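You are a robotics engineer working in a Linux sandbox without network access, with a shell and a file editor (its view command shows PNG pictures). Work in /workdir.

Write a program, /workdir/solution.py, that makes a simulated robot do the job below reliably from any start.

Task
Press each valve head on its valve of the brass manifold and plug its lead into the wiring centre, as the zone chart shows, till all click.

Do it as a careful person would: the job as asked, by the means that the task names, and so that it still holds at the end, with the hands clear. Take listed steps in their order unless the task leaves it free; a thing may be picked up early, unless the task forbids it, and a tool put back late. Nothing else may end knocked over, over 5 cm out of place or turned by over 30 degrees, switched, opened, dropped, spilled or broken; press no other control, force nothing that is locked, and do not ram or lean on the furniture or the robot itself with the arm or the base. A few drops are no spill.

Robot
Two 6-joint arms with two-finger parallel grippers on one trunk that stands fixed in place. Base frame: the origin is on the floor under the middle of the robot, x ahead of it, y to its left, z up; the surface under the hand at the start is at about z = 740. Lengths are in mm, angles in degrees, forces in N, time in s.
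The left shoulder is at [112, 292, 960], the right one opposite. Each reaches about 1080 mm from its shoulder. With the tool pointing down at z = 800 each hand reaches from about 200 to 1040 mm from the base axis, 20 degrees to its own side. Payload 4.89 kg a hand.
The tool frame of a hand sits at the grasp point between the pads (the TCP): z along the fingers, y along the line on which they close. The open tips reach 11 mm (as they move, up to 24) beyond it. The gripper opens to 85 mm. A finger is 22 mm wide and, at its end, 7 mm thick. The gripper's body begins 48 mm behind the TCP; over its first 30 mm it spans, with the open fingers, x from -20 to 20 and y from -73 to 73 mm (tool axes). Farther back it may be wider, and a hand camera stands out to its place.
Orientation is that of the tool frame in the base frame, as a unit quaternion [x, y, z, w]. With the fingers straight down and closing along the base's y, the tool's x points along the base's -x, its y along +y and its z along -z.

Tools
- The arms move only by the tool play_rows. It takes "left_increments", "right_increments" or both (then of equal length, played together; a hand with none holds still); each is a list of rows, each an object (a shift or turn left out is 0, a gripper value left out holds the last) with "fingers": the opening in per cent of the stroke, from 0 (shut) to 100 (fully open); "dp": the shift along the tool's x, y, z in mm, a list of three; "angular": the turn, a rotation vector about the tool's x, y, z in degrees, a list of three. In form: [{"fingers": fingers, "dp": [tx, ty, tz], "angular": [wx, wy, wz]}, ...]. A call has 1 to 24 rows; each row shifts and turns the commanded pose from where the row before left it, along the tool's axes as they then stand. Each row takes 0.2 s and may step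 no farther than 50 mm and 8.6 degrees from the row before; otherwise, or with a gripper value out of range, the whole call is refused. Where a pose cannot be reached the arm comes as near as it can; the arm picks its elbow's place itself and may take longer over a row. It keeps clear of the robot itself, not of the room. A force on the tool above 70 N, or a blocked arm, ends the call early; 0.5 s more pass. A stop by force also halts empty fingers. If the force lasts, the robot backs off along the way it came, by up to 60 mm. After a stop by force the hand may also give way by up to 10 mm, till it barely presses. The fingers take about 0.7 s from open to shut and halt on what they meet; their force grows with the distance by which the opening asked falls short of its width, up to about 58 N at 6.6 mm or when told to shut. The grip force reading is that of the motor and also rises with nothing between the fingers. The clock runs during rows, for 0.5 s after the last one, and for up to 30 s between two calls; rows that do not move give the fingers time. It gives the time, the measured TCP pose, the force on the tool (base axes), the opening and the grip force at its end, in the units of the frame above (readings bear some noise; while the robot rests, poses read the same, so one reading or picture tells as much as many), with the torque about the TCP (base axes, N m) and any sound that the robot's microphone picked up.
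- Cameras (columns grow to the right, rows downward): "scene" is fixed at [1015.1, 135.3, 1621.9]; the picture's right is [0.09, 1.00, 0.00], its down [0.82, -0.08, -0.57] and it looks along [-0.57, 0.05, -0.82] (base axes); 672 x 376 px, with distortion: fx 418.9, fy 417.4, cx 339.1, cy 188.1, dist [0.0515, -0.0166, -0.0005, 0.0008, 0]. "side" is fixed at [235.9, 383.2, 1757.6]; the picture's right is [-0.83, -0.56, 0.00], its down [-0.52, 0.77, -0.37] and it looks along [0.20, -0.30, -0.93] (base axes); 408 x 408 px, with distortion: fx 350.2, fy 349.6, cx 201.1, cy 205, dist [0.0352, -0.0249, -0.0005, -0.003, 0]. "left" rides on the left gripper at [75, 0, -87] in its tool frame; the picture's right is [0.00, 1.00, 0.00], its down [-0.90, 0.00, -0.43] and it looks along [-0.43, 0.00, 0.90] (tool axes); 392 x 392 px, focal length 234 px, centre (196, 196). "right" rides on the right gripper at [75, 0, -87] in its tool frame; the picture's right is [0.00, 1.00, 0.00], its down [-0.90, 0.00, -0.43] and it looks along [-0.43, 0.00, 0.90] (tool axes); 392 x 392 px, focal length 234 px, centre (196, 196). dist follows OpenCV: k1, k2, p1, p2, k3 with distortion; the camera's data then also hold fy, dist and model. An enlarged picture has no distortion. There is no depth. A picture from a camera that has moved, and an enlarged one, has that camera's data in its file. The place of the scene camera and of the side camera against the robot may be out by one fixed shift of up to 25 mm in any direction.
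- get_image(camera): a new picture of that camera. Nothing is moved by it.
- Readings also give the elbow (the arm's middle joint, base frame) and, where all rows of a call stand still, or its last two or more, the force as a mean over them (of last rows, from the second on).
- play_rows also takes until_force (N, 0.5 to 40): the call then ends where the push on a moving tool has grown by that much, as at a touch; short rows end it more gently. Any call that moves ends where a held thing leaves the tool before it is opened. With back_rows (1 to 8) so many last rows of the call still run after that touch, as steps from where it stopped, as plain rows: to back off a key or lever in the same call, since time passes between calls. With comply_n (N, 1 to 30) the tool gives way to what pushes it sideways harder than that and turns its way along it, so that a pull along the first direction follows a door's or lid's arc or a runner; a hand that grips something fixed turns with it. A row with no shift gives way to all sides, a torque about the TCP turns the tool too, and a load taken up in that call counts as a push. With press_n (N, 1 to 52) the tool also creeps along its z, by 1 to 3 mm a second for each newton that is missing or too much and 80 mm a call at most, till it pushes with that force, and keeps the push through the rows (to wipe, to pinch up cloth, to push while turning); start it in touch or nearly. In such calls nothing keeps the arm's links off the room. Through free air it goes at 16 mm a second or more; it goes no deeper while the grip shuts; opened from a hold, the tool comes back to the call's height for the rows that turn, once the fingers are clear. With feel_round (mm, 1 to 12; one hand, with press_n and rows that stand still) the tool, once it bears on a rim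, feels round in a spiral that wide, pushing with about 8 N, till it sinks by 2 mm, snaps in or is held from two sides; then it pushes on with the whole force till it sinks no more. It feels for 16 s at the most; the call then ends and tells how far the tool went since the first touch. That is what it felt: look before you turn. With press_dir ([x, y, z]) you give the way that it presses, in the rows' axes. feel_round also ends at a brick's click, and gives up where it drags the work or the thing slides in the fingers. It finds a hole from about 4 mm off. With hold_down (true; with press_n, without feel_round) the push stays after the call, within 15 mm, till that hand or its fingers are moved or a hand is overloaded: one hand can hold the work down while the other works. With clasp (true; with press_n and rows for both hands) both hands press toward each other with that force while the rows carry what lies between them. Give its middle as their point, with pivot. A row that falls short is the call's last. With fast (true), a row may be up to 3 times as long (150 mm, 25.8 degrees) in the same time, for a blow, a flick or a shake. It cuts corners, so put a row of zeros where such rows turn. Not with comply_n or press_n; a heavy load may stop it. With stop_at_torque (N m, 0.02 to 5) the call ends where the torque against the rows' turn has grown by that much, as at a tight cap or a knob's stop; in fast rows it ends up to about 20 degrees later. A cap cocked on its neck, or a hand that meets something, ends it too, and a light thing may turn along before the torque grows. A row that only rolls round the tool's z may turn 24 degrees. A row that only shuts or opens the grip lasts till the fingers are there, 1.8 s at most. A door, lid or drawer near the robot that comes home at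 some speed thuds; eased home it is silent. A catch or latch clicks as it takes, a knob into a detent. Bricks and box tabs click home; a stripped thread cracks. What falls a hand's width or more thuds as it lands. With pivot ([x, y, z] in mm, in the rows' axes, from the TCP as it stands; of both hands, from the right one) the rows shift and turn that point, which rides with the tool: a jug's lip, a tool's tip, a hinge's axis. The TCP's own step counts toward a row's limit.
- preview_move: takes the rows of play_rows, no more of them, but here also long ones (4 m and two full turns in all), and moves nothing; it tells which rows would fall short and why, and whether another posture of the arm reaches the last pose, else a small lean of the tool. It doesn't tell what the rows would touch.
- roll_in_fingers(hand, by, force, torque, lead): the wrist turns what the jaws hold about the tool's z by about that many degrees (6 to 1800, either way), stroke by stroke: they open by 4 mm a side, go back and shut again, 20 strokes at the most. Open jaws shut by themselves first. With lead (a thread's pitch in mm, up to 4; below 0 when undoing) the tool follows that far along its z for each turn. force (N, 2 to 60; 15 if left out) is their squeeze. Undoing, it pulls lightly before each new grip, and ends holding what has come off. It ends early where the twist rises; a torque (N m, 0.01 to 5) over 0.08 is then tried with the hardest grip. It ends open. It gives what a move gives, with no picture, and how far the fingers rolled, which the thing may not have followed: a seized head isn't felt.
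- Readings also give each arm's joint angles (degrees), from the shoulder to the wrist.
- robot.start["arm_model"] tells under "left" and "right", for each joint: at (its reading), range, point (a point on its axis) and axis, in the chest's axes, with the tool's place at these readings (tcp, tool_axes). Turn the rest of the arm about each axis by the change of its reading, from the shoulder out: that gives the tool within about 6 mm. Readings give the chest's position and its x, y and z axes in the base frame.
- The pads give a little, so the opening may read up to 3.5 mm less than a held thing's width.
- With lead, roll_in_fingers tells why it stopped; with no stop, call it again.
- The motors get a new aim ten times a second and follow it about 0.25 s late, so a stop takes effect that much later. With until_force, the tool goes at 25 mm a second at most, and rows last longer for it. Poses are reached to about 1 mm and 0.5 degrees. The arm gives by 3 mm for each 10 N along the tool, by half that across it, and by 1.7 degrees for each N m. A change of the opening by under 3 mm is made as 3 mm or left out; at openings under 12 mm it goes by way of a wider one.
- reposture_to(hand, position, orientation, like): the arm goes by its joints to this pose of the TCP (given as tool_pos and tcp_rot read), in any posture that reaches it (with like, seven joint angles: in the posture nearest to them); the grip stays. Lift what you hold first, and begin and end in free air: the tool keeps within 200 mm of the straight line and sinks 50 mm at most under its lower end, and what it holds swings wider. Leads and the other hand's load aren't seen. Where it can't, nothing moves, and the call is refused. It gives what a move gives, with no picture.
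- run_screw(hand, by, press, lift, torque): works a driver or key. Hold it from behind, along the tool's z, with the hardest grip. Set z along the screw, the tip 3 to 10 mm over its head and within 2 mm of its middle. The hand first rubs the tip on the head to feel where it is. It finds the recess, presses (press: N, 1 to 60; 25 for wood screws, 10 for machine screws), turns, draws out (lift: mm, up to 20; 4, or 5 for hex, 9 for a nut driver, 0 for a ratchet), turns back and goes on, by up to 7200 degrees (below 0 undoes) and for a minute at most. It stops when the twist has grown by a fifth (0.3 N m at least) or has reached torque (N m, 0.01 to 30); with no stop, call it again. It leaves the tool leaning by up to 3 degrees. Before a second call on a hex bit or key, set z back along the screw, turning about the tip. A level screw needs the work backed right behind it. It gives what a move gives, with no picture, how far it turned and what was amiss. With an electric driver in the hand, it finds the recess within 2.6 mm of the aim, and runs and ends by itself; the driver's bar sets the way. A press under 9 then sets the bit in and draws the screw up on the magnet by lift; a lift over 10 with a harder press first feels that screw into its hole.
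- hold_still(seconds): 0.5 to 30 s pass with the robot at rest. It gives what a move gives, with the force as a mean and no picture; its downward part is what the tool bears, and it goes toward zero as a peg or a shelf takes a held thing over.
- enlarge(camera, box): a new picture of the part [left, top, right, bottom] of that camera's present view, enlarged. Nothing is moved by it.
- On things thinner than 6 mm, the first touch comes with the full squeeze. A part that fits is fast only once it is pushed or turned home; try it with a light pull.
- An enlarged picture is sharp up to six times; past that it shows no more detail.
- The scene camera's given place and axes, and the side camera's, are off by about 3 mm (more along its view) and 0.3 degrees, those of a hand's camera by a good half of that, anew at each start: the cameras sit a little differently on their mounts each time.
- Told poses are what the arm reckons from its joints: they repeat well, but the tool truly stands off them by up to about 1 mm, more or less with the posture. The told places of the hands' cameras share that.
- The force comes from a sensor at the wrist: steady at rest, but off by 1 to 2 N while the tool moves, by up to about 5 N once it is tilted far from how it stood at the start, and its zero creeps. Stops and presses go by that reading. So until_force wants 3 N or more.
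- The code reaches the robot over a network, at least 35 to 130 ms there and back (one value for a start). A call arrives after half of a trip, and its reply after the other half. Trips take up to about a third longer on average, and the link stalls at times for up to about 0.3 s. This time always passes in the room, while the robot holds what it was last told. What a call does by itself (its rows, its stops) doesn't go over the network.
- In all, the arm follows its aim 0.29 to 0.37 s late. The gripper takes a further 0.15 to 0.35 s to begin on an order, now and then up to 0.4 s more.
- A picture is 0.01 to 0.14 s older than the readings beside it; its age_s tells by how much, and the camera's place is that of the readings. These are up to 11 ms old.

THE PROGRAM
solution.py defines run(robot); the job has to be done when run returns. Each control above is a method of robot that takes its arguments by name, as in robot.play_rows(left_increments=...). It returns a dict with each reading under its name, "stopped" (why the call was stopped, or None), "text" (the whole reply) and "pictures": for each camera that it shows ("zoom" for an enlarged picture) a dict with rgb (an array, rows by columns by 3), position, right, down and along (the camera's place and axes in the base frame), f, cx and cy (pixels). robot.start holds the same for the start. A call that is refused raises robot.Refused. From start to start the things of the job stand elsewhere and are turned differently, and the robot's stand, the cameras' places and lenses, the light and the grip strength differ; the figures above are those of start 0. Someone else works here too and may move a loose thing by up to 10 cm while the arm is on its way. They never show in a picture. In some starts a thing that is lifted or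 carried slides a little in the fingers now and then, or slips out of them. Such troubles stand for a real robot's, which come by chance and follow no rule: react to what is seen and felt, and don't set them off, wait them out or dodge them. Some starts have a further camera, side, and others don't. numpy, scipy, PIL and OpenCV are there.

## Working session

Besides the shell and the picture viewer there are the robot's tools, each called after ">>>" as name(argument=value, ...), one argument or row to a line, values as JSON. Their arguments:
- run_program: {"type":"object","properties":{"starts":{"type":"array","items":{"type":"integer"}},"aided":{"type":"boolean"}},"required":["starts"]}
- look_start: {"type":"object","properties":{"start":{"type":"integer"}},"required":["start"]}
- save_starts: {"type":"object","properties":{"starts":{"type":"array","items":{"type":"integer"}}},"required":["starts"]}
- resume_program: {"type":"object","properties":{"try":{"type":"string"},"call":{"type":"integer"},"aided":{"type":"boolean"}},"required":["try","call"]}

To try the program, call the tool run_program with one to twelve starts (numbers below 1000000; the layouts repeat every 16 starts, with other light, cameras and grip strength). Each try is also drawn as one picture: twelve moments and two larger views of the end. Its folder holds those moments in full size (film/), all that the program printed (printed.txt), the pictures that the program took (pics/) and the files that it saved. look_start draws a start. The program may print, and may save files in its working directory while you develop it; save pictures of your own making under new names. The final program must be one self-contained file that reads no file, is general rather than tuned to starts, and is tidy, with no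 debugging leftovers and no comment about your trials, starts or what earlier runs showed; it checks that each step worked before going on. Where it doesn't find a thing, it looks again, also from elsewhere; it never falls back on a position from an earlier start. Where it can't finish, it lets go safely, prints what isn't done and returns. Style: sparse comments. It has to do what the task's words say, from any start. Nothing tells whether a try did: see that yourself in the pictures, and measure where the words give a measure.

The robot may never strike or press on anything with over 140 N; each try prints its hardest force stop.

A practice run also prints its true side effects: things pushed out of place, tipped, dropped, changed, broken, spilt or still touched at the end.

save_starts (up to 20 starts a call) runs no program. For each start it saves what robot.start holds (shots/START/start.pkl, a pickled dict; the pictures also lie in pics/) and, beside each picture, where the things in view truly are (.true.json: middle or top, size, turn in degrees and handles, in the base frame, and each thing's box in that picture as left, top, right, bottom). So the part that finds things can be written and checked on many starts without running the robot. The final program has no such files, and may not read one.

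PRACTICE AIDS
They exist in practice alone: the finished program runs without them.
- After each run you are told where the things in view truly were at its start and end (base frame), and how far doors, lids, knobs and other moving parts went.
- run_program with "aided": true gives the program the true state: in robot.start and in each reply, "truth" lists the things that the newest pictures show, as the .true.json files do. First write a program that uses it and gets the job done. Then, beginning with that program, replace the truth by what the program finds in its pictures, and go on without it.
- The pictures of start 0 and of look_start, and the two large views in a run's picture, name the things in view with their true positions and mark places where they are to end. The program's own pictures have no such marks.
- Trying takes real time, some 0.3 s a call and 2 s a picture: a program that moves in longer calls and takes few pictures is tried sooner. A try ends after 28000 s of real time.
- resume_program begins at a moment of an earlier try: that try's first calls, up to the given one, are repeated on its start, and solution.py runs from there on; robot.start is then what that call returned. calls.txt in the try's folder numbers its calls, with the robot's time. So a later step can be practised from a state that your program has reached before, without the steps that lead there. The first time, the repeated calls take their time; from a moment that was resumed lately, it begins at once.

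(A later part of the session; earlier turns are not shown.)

View /workdir/tmp/a.png

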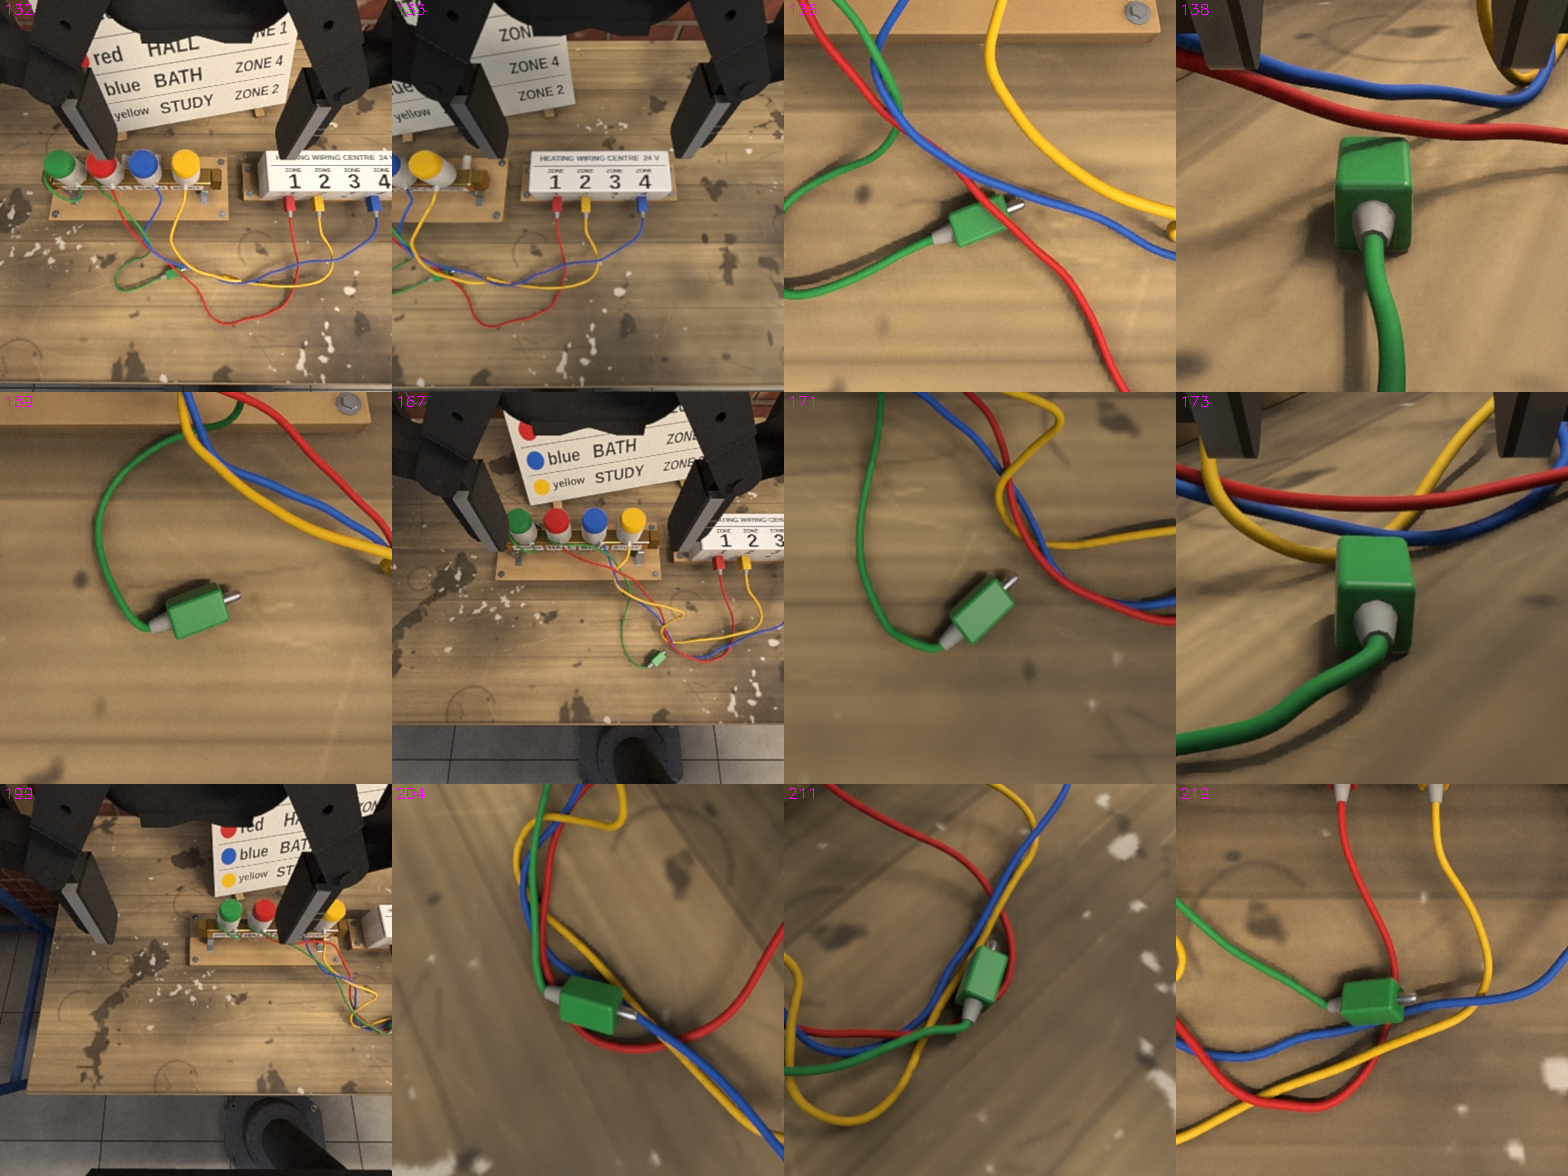

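```bash
cd /workdir; wc -l src/*.py dev/hook2.py; cat mk.sh
```

```text
  406 src/a_core.py
  336 src/b_vision.py
  270 src/c_fixtures.py
  184 src/d_things.py
  256 src/e_plan.py
  357 src/f_job.py
   94 dev/hook2.py
 1903 total
#!/bin/bash
cd /workdir; if [ "$1" = final ]; then cat src/*.py > solution.py; else cat src/*.py dev/hook2.py > solution.py; fi; python3 -m py_compile solution.py && echo built $(wc -l < solution.py)
```

```bash
cd /workdir; cat src/f_job.py
```

```text
# ---------------------------------------------------------------- handling

class Errand:
    """Carries out one plan: grasps the thing, carries it, and fits it or sets it down."""

    def __init__(self, plan, planner, claimed, failures):
        self.plan, self.planner, self.claimed, self.failures = plan, planner, claimed, failures
        self.arm, self.thing, self.hold, self.view = plan.arm, plan.thing, None, None

    def run(self):
        """Gives the thing as it is left, or None if that is not known."""
        if self.plan.purpose == 'tow':
            return self.tow()
        try:
            self.pick()
            if self.plan.purpose == 'fit':
                self.fit()
            else:
                self.set_down(self.plan.goal)
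        except Setback:
            self.back_out()
            raise
        return Thing(self.thing.kind, self.thing.colour, *self.plan.goal)

    def look(self, p):
        self.arm.play([{}])
        self.view = self.arm.look(p, 120 if self.thing.kind == 'head' else 85)
        return self.view

    def check_place(self):
        thing, view = self.thing, self.look(self.thing.p)
        sight = np.linspace(view.place, thing.p + unit(view.place - thing.p) * 30, 20)
        if clearance(sight[None], 8, self.planner.bench.obstacles)[0] < 0:
            return
        p, R = thing.p, thing.R
        for shape, stride in zip(SHAPES[thing.kind], (3, 1)):
            evidence = Evidence([view], shape, thing.colour, thing.p, self.claimed)
            p, R, _ = evidence.climb(p, R, [X, Y], [Z / 25], stride, stride / 8)
        aside = np.linalg.norm(cross(p - thing.p, unit(p - view.place)))
        elsewhere = aside > 4 or np.linalg.norm(p - thing.p) > 12 or R[:, 2] @ thing.axis < 0.95
        if evidence.match(thing.p, thing.R) < (evidence.match(p, R) - 0.1 if elsewhere else -1) or evidence.match(p, R) < 0:
            raise Setback(f'the {thing.name} is no longer where it was')

    def pick(self):
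        arm, thing, (p, R) = self.arm, self.thing, self.plan.grasp
        arm.travel(p - R[:, 2] * HOVER, R, opening=self.plan.opening)
        self.check_place()
        arm.move((p, R), step=5, until_force=6)
        if np.linalg.norm(arm.pose[0] - p) > 2.5:
            raise Setback(f'something is in the way of the {thing.name}')
        arm.grip(0)
        if not self.gripping():
            raise Setback(f'the fingers did not close cleanly on the {thing.name}')
        self.hold = within(arm.pose, (thing.p, thing.R))[0] * [1, 0, 1], R.T @ thing.R

    def tow(self):
        arm, (p, R) = self.arm, self.plan.grasp
        arm.travel(p + Z * HOVER, R, opening=self.plan.opening)
        try:
            if arm.move((p + Z * 5, R), step=10, until_force=6):
                raise Setback(f'something is in the way of the {self.thing.colour} lead')
            if arm.move((p - Z * 4, R), step=2, until_force=3):
                arm.move((arm.pose[0] + Z * 0.5, R))
            arm.grip(0)
            way = self.planner.way(arm, (Z * finger_reach(0), np.eye(3)), 0, self.plan.goal, 0)
            arm.move(*way, step=20, until_force=10)
        finally:
            self.let_go()

    def gripping(self):
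        return abs(self.arm.width - self.plan.width + 0.3) < 2.2

    def sight_hold(self, p, R):
        """The shift and the turn about the line of the fingers that a picture shows the held thing to have made."""
        kind, view, pivot = self.thing.kind, self.look(p), self.arm.pose[1][:, 1]
        ray = unit(p - view.place)
        shifts, spins = [cross(pivot, ray), pivot / 2], [pivot / 14]
        if kind == 'head':
            shifts.append(2 * ray)
        else:
            R = frame(R[:, 2], cross(pivot, R[:, 2]))
        coloured = Evidence([view], SHAPES[kind][0], self.thing.colour, p, self.claimed)
        fits = [(p, R), coloured.climb(p, R, shifts, spins, 4, 0.5)]
        for blur, stride in ((3.0, 1.0), (1.3, 0.4)):
            edges = Edges(view, kind, blur)
            fits = [edges.climb(*fit[:2], shifts, spins, stride, 0.1) for fit in fits]
        seen, turned, contrast = fits[1] if fits[1][2] > fits[0][2] + 0.02 else fits[0]
        if coloured.match(seen, turned, ['own']) < -0.3:
            contrast = 0.0
        return seen - p - pivot * ((seen - p) @ pivot), angle_about(pivot, R[:, 2], turned[:, 2]), contrast

    def check_hold(self):
        """Looks whether the thing has slid in the fingers, and takes that into account."""
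        if not self.gripping():
            raise Setback(f'the {self.thing.name} slipped')
        place, axes = self.arm.pose
        p, R = place + axes @ self.hold[0], axes @ self.hold[1]
        shift, angle, contrast = self.sight_hold(p, R)
        if contrast < 0.5:
            return
        if np.linalg.norm(shift) > 2 or abs(angle) > 4.5:
            self.hold = within(self.arm.pose, (p + shift, turn(axes[:, 1], angle) @ R))
        if self.thing.kind == 'plug' and self.plan.purpose == 'fit' and (np.linalg.norm(shift) > 5 or abs(angle) > 25):
            raise Setback(f'the {self.thing.name} has slid too far in the fingers')

    def pose_for(self, thing_pose, offset):
        p, R = holding(self.hold, thing_pose)
        return p + offset, R

    def carry(self, goal):
        # Plugs pass over the leads that hang from the manifold, so as not to drag them in front of a socket.
        arm, heights = self.arm, (120, 120, 40, 190) if self.thing.kind == 'plug' else (40, 40, 120, 190)
        for pose in self.planner.way(arm, self.hold, self.plan.width, goal, heights[self.failures % 4]):
            if np.linalg.norm(pose[0] - arm.aim[0]) > 1 or angle_between(pose[1], arm.aim[1]) > 1:
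                # The force reading drifts as the tool tilts, so only a level carry can be guarded closely.
                guard = 11 if pose[1][:, 2] @ arm.aim[1][:, 2] > 0.9 else 20
                if arm.move(pose, step=20, until_force=guard):
                    raise Setback(f'the {self.thing.name} ' + ('is held back' if self.gripping() else 'slipped'))
        if np.linalg.norm(arm.pose[0] - goal[0]) > 5:
            raise Setback('the arm fell short')

    def set_down(self, thing_pose):
        self.carry(self.pose_for(thing_pose, Z * 30))
        self.check_hold()
        self.check_room(self.pose_for(thing_pose, 0))
        self.arm.reach(self.pose_for(thing_pose, Z * 30))
        self.arm.move(self.pose_for(thing_pose, -Z * 5), step=3, until_force=4)
        self.let_go()

    def check_room(self, pose):
        if self.planner.hand_costs([pose], self.plan.width, least=-1)[0] == np.inf:
            raise Setback(f'the {self.thing.name} has slid too far in the fingers')

    def let_go(self):
        arm, self.hold = self.arm, None
        arm.grip(max(arm.width, self.plan.width) + RELEASE)
        arm.withdraw()

    def socket_crossed(self):
        """Whether the last picture shows another lead between the held plug and its socket."""
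        socket, axes = self.planner.bench.sockets[self.thing.colour], self.planner.bench.box[1]
        face = socket + np.mgrid[0:1, -8:9, -14:7].reshape(3, -1).T @ axes.T
        foreign = sum(self.view.shades[colour] for colour in COLOURS if colour != self.thing.colour)
        return self.view.sample(foreign * self.view.clear, face[None]).mean() > 0.07

    def fit(self):
        arm, home = self.arm, self.plan.goal
        if self.thing.kind == 'head':
            way, travel = -Z, VALVE_TOP - VALVE_SEAT
            staging = Z * (travel + 14) - self.planner.bench.manifold[1][:, 0] * 75
        else:
            way, travel = home[1][:, 2], PIN_LENGTH
            staging = -way * (travel + 22)
        if np.linalg.norm(self.thing.p - home[0]) < travel + 3:
            self.press(self.pose_for(home, 0)[0], way, 40)
            return self.ease_off(way)
        self.carry(self.pose_for(home, staging))
        for feeling in (False, True, True):
            self.check_hold()
            if self.thing.kind == 'plug' and self.failures < 3 and self.socket_crossed():
                raise Setback(f'a lead lies between the {self.thing.name} and its socket')
            self.check_room(self.pose_for(home, 0))
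            if arm.move(self.pose_for(home, -way * (travel + 14)), step=20, until_force=11):
                raise Setback(f'the {self.thing.name} is held back')
            for gap in (7, 3.5):
                arm.move(self.pose_for(home, -way * (travel + gap)), step=3, until_force=6)
            if feeling:
                heard = len(arm.link.sounds)
                arm.play([{}] * 3, press_n=35, feel_round=7, press_dir=(arm.pose[1].T @ way).tolist())
                arm.aim = arm.pose
                if arm.link.heard(heard, 'snap', 'click'):
                    return self.ease_off(way)
            if self.press(self.pose_for(home, 0)[0], way, 55):
                return self.ease_off(way)
            arm.move((arm.pose[0] - way * (travel + 14), arm.aim[1]), step=8)
        raise Setback(f'the {self.thing.name} does not go home')

    def press(self, home, way, most):
        """Pushes on in small steps; true once the thing has clicked, false if it only bears on the rim."""
        arm = self.arm
        heard, rest, touch = len(arm.link.sounds), arm.force, None
        for _ in range(30):
            push, short = (rest - arm.force) @ way, (home - arm.pose[0]) @ way
            if arm.link.heard(heard, 'snap', 'click'):
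                return True
            if push > most or short < -7 or not self.gripping():
                return push > most and abs(short) < 2.5
            if touch is None and push > 5:
                touch = push, short
            if push > 20 and short > 4 and touch[1] - short < 0.06 * (push - touch[0]):
                return False
            arm.shift(way * 1.8, loaded=True)
        return False

    def ease_off(self, way):
        p, R = self.arm.pose
        self.arm.move((p + way * 1.5, R), loaded=True)
        self.let_go()

    def back_out(self):
        """After a setback, leaves the thing on the bench and the hand above it."""
        arm = self.arm
        if self.hold is not None and arm.width > self.plan.width - 6:
            p, R = self.plan.grasp
            try:
                self.carry((p + Z * 30, R))
            except Setback:
                pass
            arm.move((at_height(arm.aim[0], p[2] - 6), arm.aim[1]), step=5, until_force=5)
        self.let_go()


class Job:
    def __init__(self, link):
        self.link, self.bench = link, Bench(link)
        self.things, self.leads, self.covered, self.fitted = {}, {}, {}, set()
        self.rounds, self.failures, self.tried, self.inspected = Counter(), Counter(), [], 0

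    def claims(self, without=None):
        return self.bench.claims + sum((thing.claims() for key, thing in self.things.items() if key != without), [])

    def find(self, views, key, middle, half, near=None):
        claimed = self.claims(key)
        thing = find_thing(views, *key, middle, half, claimed, near)
        if thing is None and key[0] == 'head':
            return find_upturned(views, *key, middle, half, claimed, near)
        return thing

    def survey(self, back=0, aside=0, up=0):
        """Finds the things that are not fitted yet."""
        middle = self.bench.middle
        views = self.link.scan([middle + Y * (y + aside) for y in (330, 110, -110, -330)], 20 + back, 440 + up, lean=-10)
        self.things = {key: self.things[key] for key in self.fitted}
        searches = [('head', find_thing), ('head', find_upturned), ('plug', find_thing)]
        for (kind, search), colour in itertools.product(searches, COLOURS):
            if (kind, colour) not in self.things:
                thing = search(views, kind, colour, middle, SEARCH_HALF, self.claims())
                if thing is not None:
                    self.things[kind, colour], self.covered[kind, colour] = thing, cover(views, thing)
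        self.leads = leads_from_above(views, middle)
        guesses = {key: self.lead_end(key) for key in self.pending() if key not in self.things}
        self.things.update({key: thing for key, thing in guesses.items() if thing is not None})

    def planner(self, key):
        others = [thing for other, thing in self.things.items() if other != key]
        return Planner(self.bench, self.things[key], others, self.leads, self.tried)

    def lead_end(self, key):
        """Where the lead of a thing that is not to be seen ends, or None."""
        points = self.leads[key[1]]
        partner = self.things.get(('plug' if key[0] == 'head' else 'head', key[1]))
        if partner is None or len(points) < 20:
            return None
        along = along_lead(points, at_height(partner.p, TABLE))
        return Thing(*key, points[np.argmax(np.where(along < 900, along, 0))] + Z * 5, np.eye(3), match=0.0)

    def install(self, key):
        for _ in range(4):
            planner, near = self.planner(key), self.things[key].p
            plans = planner.plans(self.link.arms, {})
            wanted = plans[0].arm if plans and self.failures[key] % 3 < 2 else self.link.on_side(near)
            for arm in sorted(self.link.arms, key=lambda arm: arm is not wanted):
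                viewpoints = planner.viewpoints(arm, self.failures[key])
                if viewpoints:
                    break
            else:
                raise Setback(f'there is no room to look at the {self.things[key].name}')
            views = [self.link.use(arm).peer(near, *viewpoint, span=190) for viewpoint in viewpoints]
            thing = self.find(views, key, near, (70, 70), near)
            if thing is None and self.failures[key] % 2 == 0:
                raise Setback(f'the {self.things[key].name} is not where it was')
            self.things[key] = thing or Thing(*key, near, np.eye(3), match=0.0)
            planner, leads = self.planner(key), leads_about(views, near, self.claims())
            plan = next(filter(planner.feasible, planner.plans([arm], leads)[:12]), None)
            if plan is None:
                raise Setback(f'there is no room to grasp the {self.things[key].name}')
            self.tried.append(plan)
            self.things[key] = Errand(plan, planner, self.claims(key), self.failures[key]).run()
            if plan.purpose == 'fit':
                self.fitted.add(key)
            if plan.purpose in ('fit', 'tow'):
                return
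        raise Setback(f'the {self.things[key].name} does not come to rest as it should')

    def pending(self):
        """What is to be done next. The heads go first, since a lead that is fast at both ends traps what lies under it."""
        for kind in ('head', 'plug'):
            keys = [(kind, colour) for colour in COLOURS if (kind, colour) not in self.fitted and self.rounds[kind, colour] < 10]
            if keys:
                break
        return keys

    def turn_of(self, key):
        """Heads that could fall go first. Near sockets go before far ones, but a lead that will be taut comes last."""
        thing, bench, span = self.things[key], self.bench, self.bench.span(key[1])
        if thing.kind == 'head':
            order = span / 2 - 600 * ramp(thing.p[0] - bench.edge, 75, 45)
        else:
            order = 2 * np.linalg.norm(bench.sockets[thing.colour] - bench.manifold[0]) + 12 * max(span - 410, 0)
        return order + 800 * self.covered.get(key, 0) + 50 * self.failures[key] + 300 * (not thing.match)

    def inspect(self):
        """Looks at all that was fitted, and takes off the list what is not in its place."""
        self.inspected = len(self.link.sounds)
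        for kind, arm, outward, play in (('plug', self.link.right, -1, 2.0), ('head', self.link.left, 1, 3.0)):
            keys = [key for key in self.fitted if key[0] == kind]
            if keys:
                middle = np.mean([self.things[key].p for key in keys], axis=0)
                views = [self.link.use(arm).peer(middle, 140, 230, aside, lean=8, span=300) for aside in (-50, 50)]
                for key in keys:
                    thing = self.things[key]
                    evidence = Evidence(views, SHAPES[kind][1], key[1], thing.p, self.claims(key))
                    seen = evidence.climb(thing.p, thing.R, [thing.axis], [], 2, 0.2)[0]
                    if (seen - thing.p) @ thing.axis * outward > play or evidence.match(seen, thing.R, ['own']) < 0.15:
                        self.fitted.remove(key)
                        self.failures[key] += 1

    def work(self):
        while True:
            try:
                if not self.pending() or self.link.heard(self.inspected, 'pop'):
                    self.inspect()
                    if not self.pending():
                        return
                self.survey(*VIEWPOINTS[self.failures.total() % len(VIEWPOINTS)])
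                key = min((key for key in self.pending() if key in self.things), key=self.turn_of, default=None)
            except Setback:
                key = None
            if key is None:
                if not self.pending():
                    return
                self.rounds.update(self.pending())
                self.failures.update(self.pending())
                continue
            try:
                self.rounds[key] += 1
                self.install(key)
            except Setback as setback:
                self.failures[key] += 1
                print('Trying again:', setback)


def run(robot):
    link, left_to_do = Link(robot), 'all of it'
    try:
        job = Job(link)
        job.work()
        left_to_do = ', '.join(f'the {colour} {kind}' for kind in ('head', 'plug') for colour in COLOURS
                               if (kind, colour) not in job.fitted)
    except (Setback, robot.Refused) as setback:
        print('Giving up:', setback)
    for arm in link.arms:
        try:
            arm.park()
        except (Setback, robot.Refused):
            print(f'The {arm.side} arm could not be parked.')
    print(f'Not done: {left_to_do}.' if left_to_do else 'All heads and plugs have clicked home.')
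```

```bash
cd /workdir; cat src/e_plan.py
```

```text
# ---------------------------------------------------------------- planning

Plan = namedtuple('Plan', 'cost arm thing grasp opening width purpose goal')
DETOURS = {'head': {'fit': 0, 'stand': 70, 'lay': 170, 'tow': 300}, 'plug': {'fit': 0, 'lay': 60, 'tow': 90}}
# The mast, both shoulders and the parked arm's upper link, as x, y toward the parked arm, radius and top.
BODY = (0, 0, 45, 1800), (60, -420, 75, 1030), (60, 420, 75, 1030), (175, 347, 70, 1030), (150, 300, 85, 1430)
ROBOT = {side: [obstacle(np.array([x, sign * y, 0]) + drum(radius, 0, top), rounding=1.0) for x, y, radius, top in BODY]
         for side, sign in (('left', -1), ('right', 1))}


def gripper_spheres(opening):
    """The gripper and its wrist as spheres (x, y, z, radius) in the tool frame."""
    tip, half = finger_reach(opening), opening / 2
    finger = [(x, half + y, tip - z, 0) for x in (-11, 0, 11) for y, z in ((0, 0), (7, 0), (13, 4), (13, 18), (13, 34))]
    finger += [(x, half + y, tip - z, 5) for x in (-17, 0, 17) for y, z in ((4, 47), (17, 47), (31, 48), (31, 70))]
    body = [(0, 0, -68, 26), (82, 0, -100, 27), (55, 0, -105, 24), (-42, 0, -103, 30)]
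    body += [(0, 0, z, 46) for z in (-110, -150, -190)] + [(0, 0, -242, 62)]
    return np.array(finger + [(x, -y, z, r) for x, y, z, r in finger] + body, float)


def head_grasps(head):
    """Grasps as (TCP, axes, width, what they allow, cost)."""
    axis = head.axis
    top = Z if abs(axis[2]) < 0.8 else X
    for spin in range(0, 360, 15):
        out = turn(axis, spin) @ frame(axis, top)[:, 0]
        yield head.p + axis * 19, frame(-axis, out), 2 * HEAD_RADIUS, ('fit', 'stand'), 0
        for side in (1, -1):
            R = frame(-out, side * cross(axis, out))
            for aside in (0, -10, 10):
                yield head.p + out * 5 + R[:, 0] * aside, R, HEAD_LENGTH, ('lay',), 15 + abs(aside)
            for pitch, offset in itertools.product((30, 40, 50, 60, 70, 90, 110, 135), (9, 14, 3)):
                z = -turn(cross(axis, out), pitch) @ axis
                grip = head.p + axis * (offset if pitch <= 90 else 9 - offset)
                cost = abs(pitch - 52) / 4 + abs(offset - 9) / 2 if pitch <= 70 else abs(offset - 9) / 2
                yield (grip - z * 11, frame(z, side * cross(cross(axis, out), z)), 2 * HEAD_RADIUS,
                       ('stand', 'lay') if pitch <= 70 else ('lay',), cost)


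def plug_grasps(plug):
    for out in (plug.R[:, 0], plug.R[:, 1], -plug.R[:, 0], -plug.R[:, 1]):
        for lean, side, depth in itertools.product((12, 20, 30, 42, 0, -15, -30, -45), (1, -1), (5.5, 2.5)):
            z = turn(cross(plug.axis, out), lean) @ -out
            sine, cosine = abs(np.sin(np.radians(lean))), np.cos(np.radians(lean))
            beyond = (depth - 11 * sine) / cosine
            p = plug.p - plug.axis * (1.5 if lean > 0 else 0) - z * (finger_reach(PLUG_WIDTH) - beyond)
            yield (p, frame(z, side * cross(cross(plug.axis, out), z)), PLUG_WIDTH,
                   ('fit', 'lay') if lean > 0 else ('lay',), abs(lean - 12) / 3 + (5.5 - depth) + 8 * (side > 0))


class Planner:
    """Chooses grasps and places for one thing that keep the hand clear of all else on the bench."""

    def __init__(self, bench, thing, others, leads, tried):
        self.bench, self.thing = bench, thing
        self.tried = [plan for plan in tried if plan.thing.name == thing.name]
        self.obstacles = bench.obstacles + sum((other.obstacles() for other in others), [])
        own = leads[thing.colour]
        self.leads = np.vstack([own[np.linalg.norm(own - thing.p, axis=1) > 70], np.zeros(3),
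                                *(leads[colour] for colour in COLOURS if colour != thing.colour)])

    def hand_costs(self, poses, opening, least=1.5):
        """How near the gripper comes to things in each pose, as a cost; infinite where it would touch."""
        spheres = gripper_spheres(opening)
        places, turns = (np.array(part) for part in zip(*poses))
        points = places[:, None] + spheres[:, :3] @ turns.transpose(0, 2, 1)
        gap = clearance(points, spheres[:, 3], self.obstacles)
        free = (gap > least) & ((points[..., 2] - spheres[:, 3]).min(axis=1) > TABLE + 1.5)
        return np.where(free, 30 * ramp(gap, 9, 1.5) ** 2 + 4 * ramp(gap, 30, 9), np.inf)

    def arm_cost(self, arm, p, R):
        """How awkward a pose is for an arm, there and at the height that it travels at."""
        cost = 0.0
        for place in (p, at_height(p, max(p[2], TRAVEL_HEIGHT))):
            solved = arm.chain.joints(place, R)
            if solved is None or arm.chain.slack(solved[0]) < 3:
                return np.inf
            elbow, *wrist = solved[1]
            links = np.array([*wrist, (2 * wrist[0] + elbow) / 3, (wrist[0] + 2 * elbow) / 3])
            hand = place + np.array([[0, 0, -60], [0, 0, -150], [0, 0, -242], [70, 0, -100]]) @ R.T
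            gap = min(clearance(links[None], 65, self.obstacles)[0], links[:, 2].min() - 80 - TABLE,
                      clearance(np.vstack([links[:3], hand])[None], 70, ROBOT[arm.side])[0])
            if gap < 0:
                return np.inf
            cost = max(cost, 20 * ramp(arm.chain.slack(solved[0]), 22, 3) + 15 * ramp(gap, 30, 0))
        return cost

    def viewpoints(self, arm, attempt):
        """Three ways to look at the thing from close by that the arm can take, or None."""
        def cost(back, up, aside, yaw):
            pose = looking_at(self.thing.p, back, up, aside, yaw)
            return self.hand_costs([pose], STROKE)[0] + self.arm_cost(arm, *pose)

        wanted = (-45, -105, 15)[attempt % 3]
        options = [[(125, 255, 0, yaw), (0, 255, 0, yaw + 45), (125, 255, 0, yaw + 90)] for yaw in range(-165, 180, 30)]
        costs = [sum(cost(*viewpoint) for viewpoint in option) + abs(option[0][3] - wanted) / 6 for option in options]
        return options[np.argmin(costs)] if np.isfinite(min(costs)) else None

    def snagging(self, leads, p, R, width, opening):
        """The cost of the leads that lie where the fingers go."""
        x, y, z = np.abs((leads - p) @ R + [0, 0, 20]).T
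        in_way = (x < 13) & (y > width / 2 - 6) & (y < opening / 2 + 14) & (z < finger_reach(width) + 20)
        failures = sum(np.linalg.norm(p - plan.grasp[0]) < 12 and angle_between(R, plan.grasp[1]) < 14 for plan in self.tried)
        return 60 * ramp((in_way & (y < opening / 2 + 3)).sum(), 0, 25) + 15 * ramp(in_way.sum(), 0, 40) + 25 * failures

    def approach_costs(self, poses, width, opening):
        return np.max([self.hand_costs([(p - R[:, 2] * back, R) for p, R in poses], span)
                       for back, span in ((0, width), (0, opening), (HOVER / 2, opening), (HOVER, opening))], axis=0)

    def grasps(self, leads):
        """The grasps for which there is room, cheapest first."""
        thing, found = self.thing, []
        options = [grasp for grasp in (head_grasps if thing.kind == 'head' else plug_grasps)(thing) if grasp[1][2, 2] < -0.45]
        leads = np.vstack([*leads.values(), thing.stub() if thing.kind == 'head' else np.zeros(3)])
        for width, (gap, extra) in itertools.product({grasp[2] for grasp in options}, ((9, 0), (4.5, 6))):
            batch, opening = [grasp for grasp in options if grasp[2] == width], width + 2 * gap
            for (p, R, _, purposes, cost), crowding in zip(batch, self.approach_costs([grasp[:2] for grasp in batch], width, opening)):
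                if np.isfinite(crowding):
                    cost += crowding + extra + self.snagging(leads, p, R, width, opening) + 40 * abs(R[2, 1])
                    found.append((cost, (p, R), opening, width, purposes))
        return sorted(found, key=lambda grasp: grasp[0])

    def tows(self, arm, leads):
        """Plans to pinch the thing's lead and pull it out into the open."""
        thing, opening = self.thing, 18.0
        own = leads.get(thing.colour, np.zeros((0, 3)))
        own = own[np.unique(own // 4, axis=0, return_index=True)[1]]
        if len(own) < 10:
            return
        foreign = np.vstack([np.zeros(3), *(points for colour, points in leads.items() if colour != thing.colour)])
        start = thing.placed(np.array([HEAD_RADIUS, 0, STUB_LEVEL]) if thing.kind == 'head' else -Z * PLUG_LENGTH / 2)
        spots = list(self.open_spots(away=70))
        for point, slack in zip(own, along_lead(own, start)):
            stretch = own[np.linalg.norm(own - point, axis=1) < 12]
            if not 25 < slack < 400 or len(stretch) < 5:
                continue
            _, extents, (tangent, *_) = np.linalg.svd(stretch - stretch.mean(axis=0), full_matrices=False)
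            middle = stretch.mean(axis=0)
            p = at_height(middle, max(middle[2] - 4, TABLE + 2) + finger_reach(0))
            for R in (frame(-Z, tangent), frame(-Z, -tangent)) if abs(tangent[2]) < 0.6 else ():
                cost = (slack / 4 + (middle[2] - TABLE) / 2 + 40 * extents[1] / extents[0] + self.arm_cost(arm, p, R)
                        + self.approach_costs([(p, R)], 0, opening)[0] + self.snagging(foreign, p, R, 0, opening))
                if np.isfinite(cost):
                    further, end = self.tow_end(arm, R, spots, min(slack, 150))
                    if np.isfinite(further):
                        yield Plan(cost + further, arm, thing, (p, R), opening, LEAD_WIDTH, 'tow', (end, R))

    def tow_end(self, arm, R, spots, slack):
        """The cost of the best place to pull a lead to so that its thing trails to an open spot, and that place."""
        ends = np.array([at_height(spot + unit(spot - at_height(self.thing.p, TABLE)) * slack, TABLE + 45) for spot, _ in spots])
        costs = (np.array([cost / 3 for _, cost in spots]) + self.hand_costs([(end, R) for end in ends], 18)
                 + 50 * ramp(clearance(ends[:, None] - Z * 45, 0, self.obstacles), 80, 30))
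        for k in np.argsort(costs):
            if ends[k, 0] > self.bench.edge + 20 and np.isfinite(self.arm_cost(arm, ends[k], R)):
                return costs[k], ends[k]
        return np.inf, None

    def homes(self):
        """The poses in which the thing can be fitted, with their costs."""
        p, R = self.bench.home(self.thing.kind, self.thing.colour)
        if self.thing.kind == 'plug':
            return [((p, R @ turn(Z, roll)), 0) for roll in (0, 90, 180, 270)]
        return [((p, R @ turn(Z, spin)), abs(spin) / 3) for spin in (0, 15, -15, 25, -30)]

    def open_spots(self, away=0.0):
        """Some bare spots on the bench from which the thing can go on to its home, with their costs."""
        thing, spots = self.thing, self.bench.spots
        home, distances = self.bench.home(thing.kind, thing.colour)[0], np.linalg.norm((spots - thing.p)[:, :2], axis=1)
        costs = (45 * ramp(cKDTree(self.leads).query(spots)[0], 32, 18)
                 + 80 * ramp(clearance(spots[:, None], 0, self.obstacles), 80, 30) ** 2
                 + distances / 12 + 100 * (distances < away)
                 + np.linalg.norm((spots - home)[:, :2], axis=1) / 25
                 + 70 * ramp(-np.sign(home[1]) * spots[:, 1], 100, 260)
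                 + 30 * ramp(spots[:, 0] - self.bench.edge, 130, 50))
        for _ in range(8):
            best = np.argmin(costs)
            yield spots[best], costs[best]
            costs[np.linalg.norm(spots - spots[best], axis=1) < 45] = np.inf

    def places(self, hold, upright):
        """Poses on a bare part of the bench, with their costs."""
        thing, axis = self.thing, hold[1][:, 2]
        up = axis if upright else unit(axis * axis[2] - Z)
        level = frame(up, Y if abs(up[1]) < 0.7 else X).T @ hold[1]
        height = HEAD_LENGTH / 2 if upright else HEAD_RADIUS if thing.kind == 'head' else PLUG_WIDTH / 2
        turns = [turn(Z, yaw) @ level for yaw in range(0, 360, 20)]
        swings = [abs(bearing(R[:, 2])) if thing.kind == 'plug' else angle_between(R, thing.R) for R in turns]
        if thing.kind == 'head' and not upright:
            # The hand that stands a head up leans in over its cap, and has most room for that along the bench.
            swings = [swing + 600 * ramp(abs(abs(bearing(R[:, 2])) - 105), 20, 60) for swing, R in zip(swings, turns)]
        return [((spot + Z * height, R), cost + swing / 6) for spot, cost in self.open_spots() for R, swing in zip(turns, swings)]

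    def best_goal(self, arm, grasp, width, purpose):
        hold = within(grasp, (self.thing.p, self.thing.R))
        goals = self.homes() if purpose == 'fit' else self.places(hold, purpose == 'stand')
        poses = [holding(hold, goal) for goal, _ in goals]
        costs = np.array([cost for _, cost in goals]) + np.max(
            [self.hand_costs([(p - R[:, 2] * back, R) for p, R in poses], width + RELEASE, least=0.5)
             for back in (0, HOVER)], axis=0)
        roll = arm.chain.joints(*grasp)[0][5]
        best = (np.inf, None)
        for k in np.argsort(costs)[:40]:
            if costs[k] < best[0]:
                cost = costs[k] + self.arm_cost(arm, *poses[k])
                if cost < best[0]:
                    cost += 40 * ramp(abs(arm.chain.joints(*poses[k])[0][5] - roll), 140, 300)
                    best = min(best, (cost, goals[k][0]), key=lambda option: option[0])
        return best

    def plans(self, arms, leads):
        """Ways to fit the thing, or else to bring it into a pose from which it can be fitted; the best first."""
        grasps, plans = self.grasps(leads) if self.thing.match else [], []
        detours = sorted((detour + 35 * sum(plan.purpose == purpose for plan in self.tried), purpose)
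                         for purpose, detour in DETOURS[self.thing.kind].items())
        for (detour, purpose), arm in itertools.product(detours, arms):
            if any(plan.cost < detour for plan in plans):
                break
            if purpose == 'tow':
                plans += [plan._replace(cost=detour + plan.cost) for plan in self.tows(arm, leads)]
            usable = ((cost + self.arm_cost(arm, *grasp), grasp, opening, width)
                      for cost, grasp, opening, width, purposes in grasps if purpose in purposes)
            usable = sorted(itertools.islice((option for option in usable if np.isfinite(option[0])), 40),
                            key=lambda option: option[0])
            for cost, grasp, opening, width in usable[:24 if purpose == 'fit' else 6]:
                further, goal = self.best_goal(arm, grasp, width, purpose)
                if goal is not None:
                    plans.append(Plan(detour + cost + further, arm, self.thing, grasp, opening, width, purpose, goal))
        return sorted(plans, key=lambda plan: plan.cost)

    def feasible(self, plan):
        """Whether the robot agrees that the arm gets to the grasp, on to the goal and away again."""
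        arm, (p0, R0) = plan.arm, plan.grasp
        hold = within(plan.grasp, (self.thing.p, self.thing.R))
        p1, R1 = plan.goal if plan.purpose == 'tow' else holding(hold, plan.goal)
        height, clear = max(p0[2], p1[2]) + 60, p1 - R1[:, 2] * HOVER
        goals = [plan.grasp, (at_height(p0, height), R0), (at_height(p1, height), R1), (p1, R1), (clear, R1),
                 (at_height(clear, max(clear[2], TRAVEL_HEIGHT)), R1)]
        try:
            return arm.can_pass(arm.overhead(p0 - R0[:, 2] * HOVER, R0) + goals)
        except Setback:
            return False

    def way(self, arm, hold, width, goal, lowest):
        """The lowest clear way for the held thing from where the arm is to a tool pose: up, across and down."""
        (p0, R0), (p1, R1) = arm.aim, goal
        radius = 36 if self.thing.kind == 'head' else 26
        for height in (40, 65, 90, 120, 150, 190, 240):
            z = max(TABLE + 30 + height, p0[2], p1[2])
            ends = (at_height(p0, z), R0), (at_height(p1, z), R1)
            poses = arm.chain.route(*ends, step=12)
            if height >= lowest and poses:
                held = np.array([p + R @ hold[0] for p, R in poses])
                gaps = clearance(held[:, None], radius, self.obstacles)
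                if gaps.min() > min(8, gaps[-1] - 1) and self.hand_costs(poses, width, least=8).max() < np.inf:
                    return [*ends, goal]
        raise Setback(f'there is no clear way for the {self.thing.name}')
```

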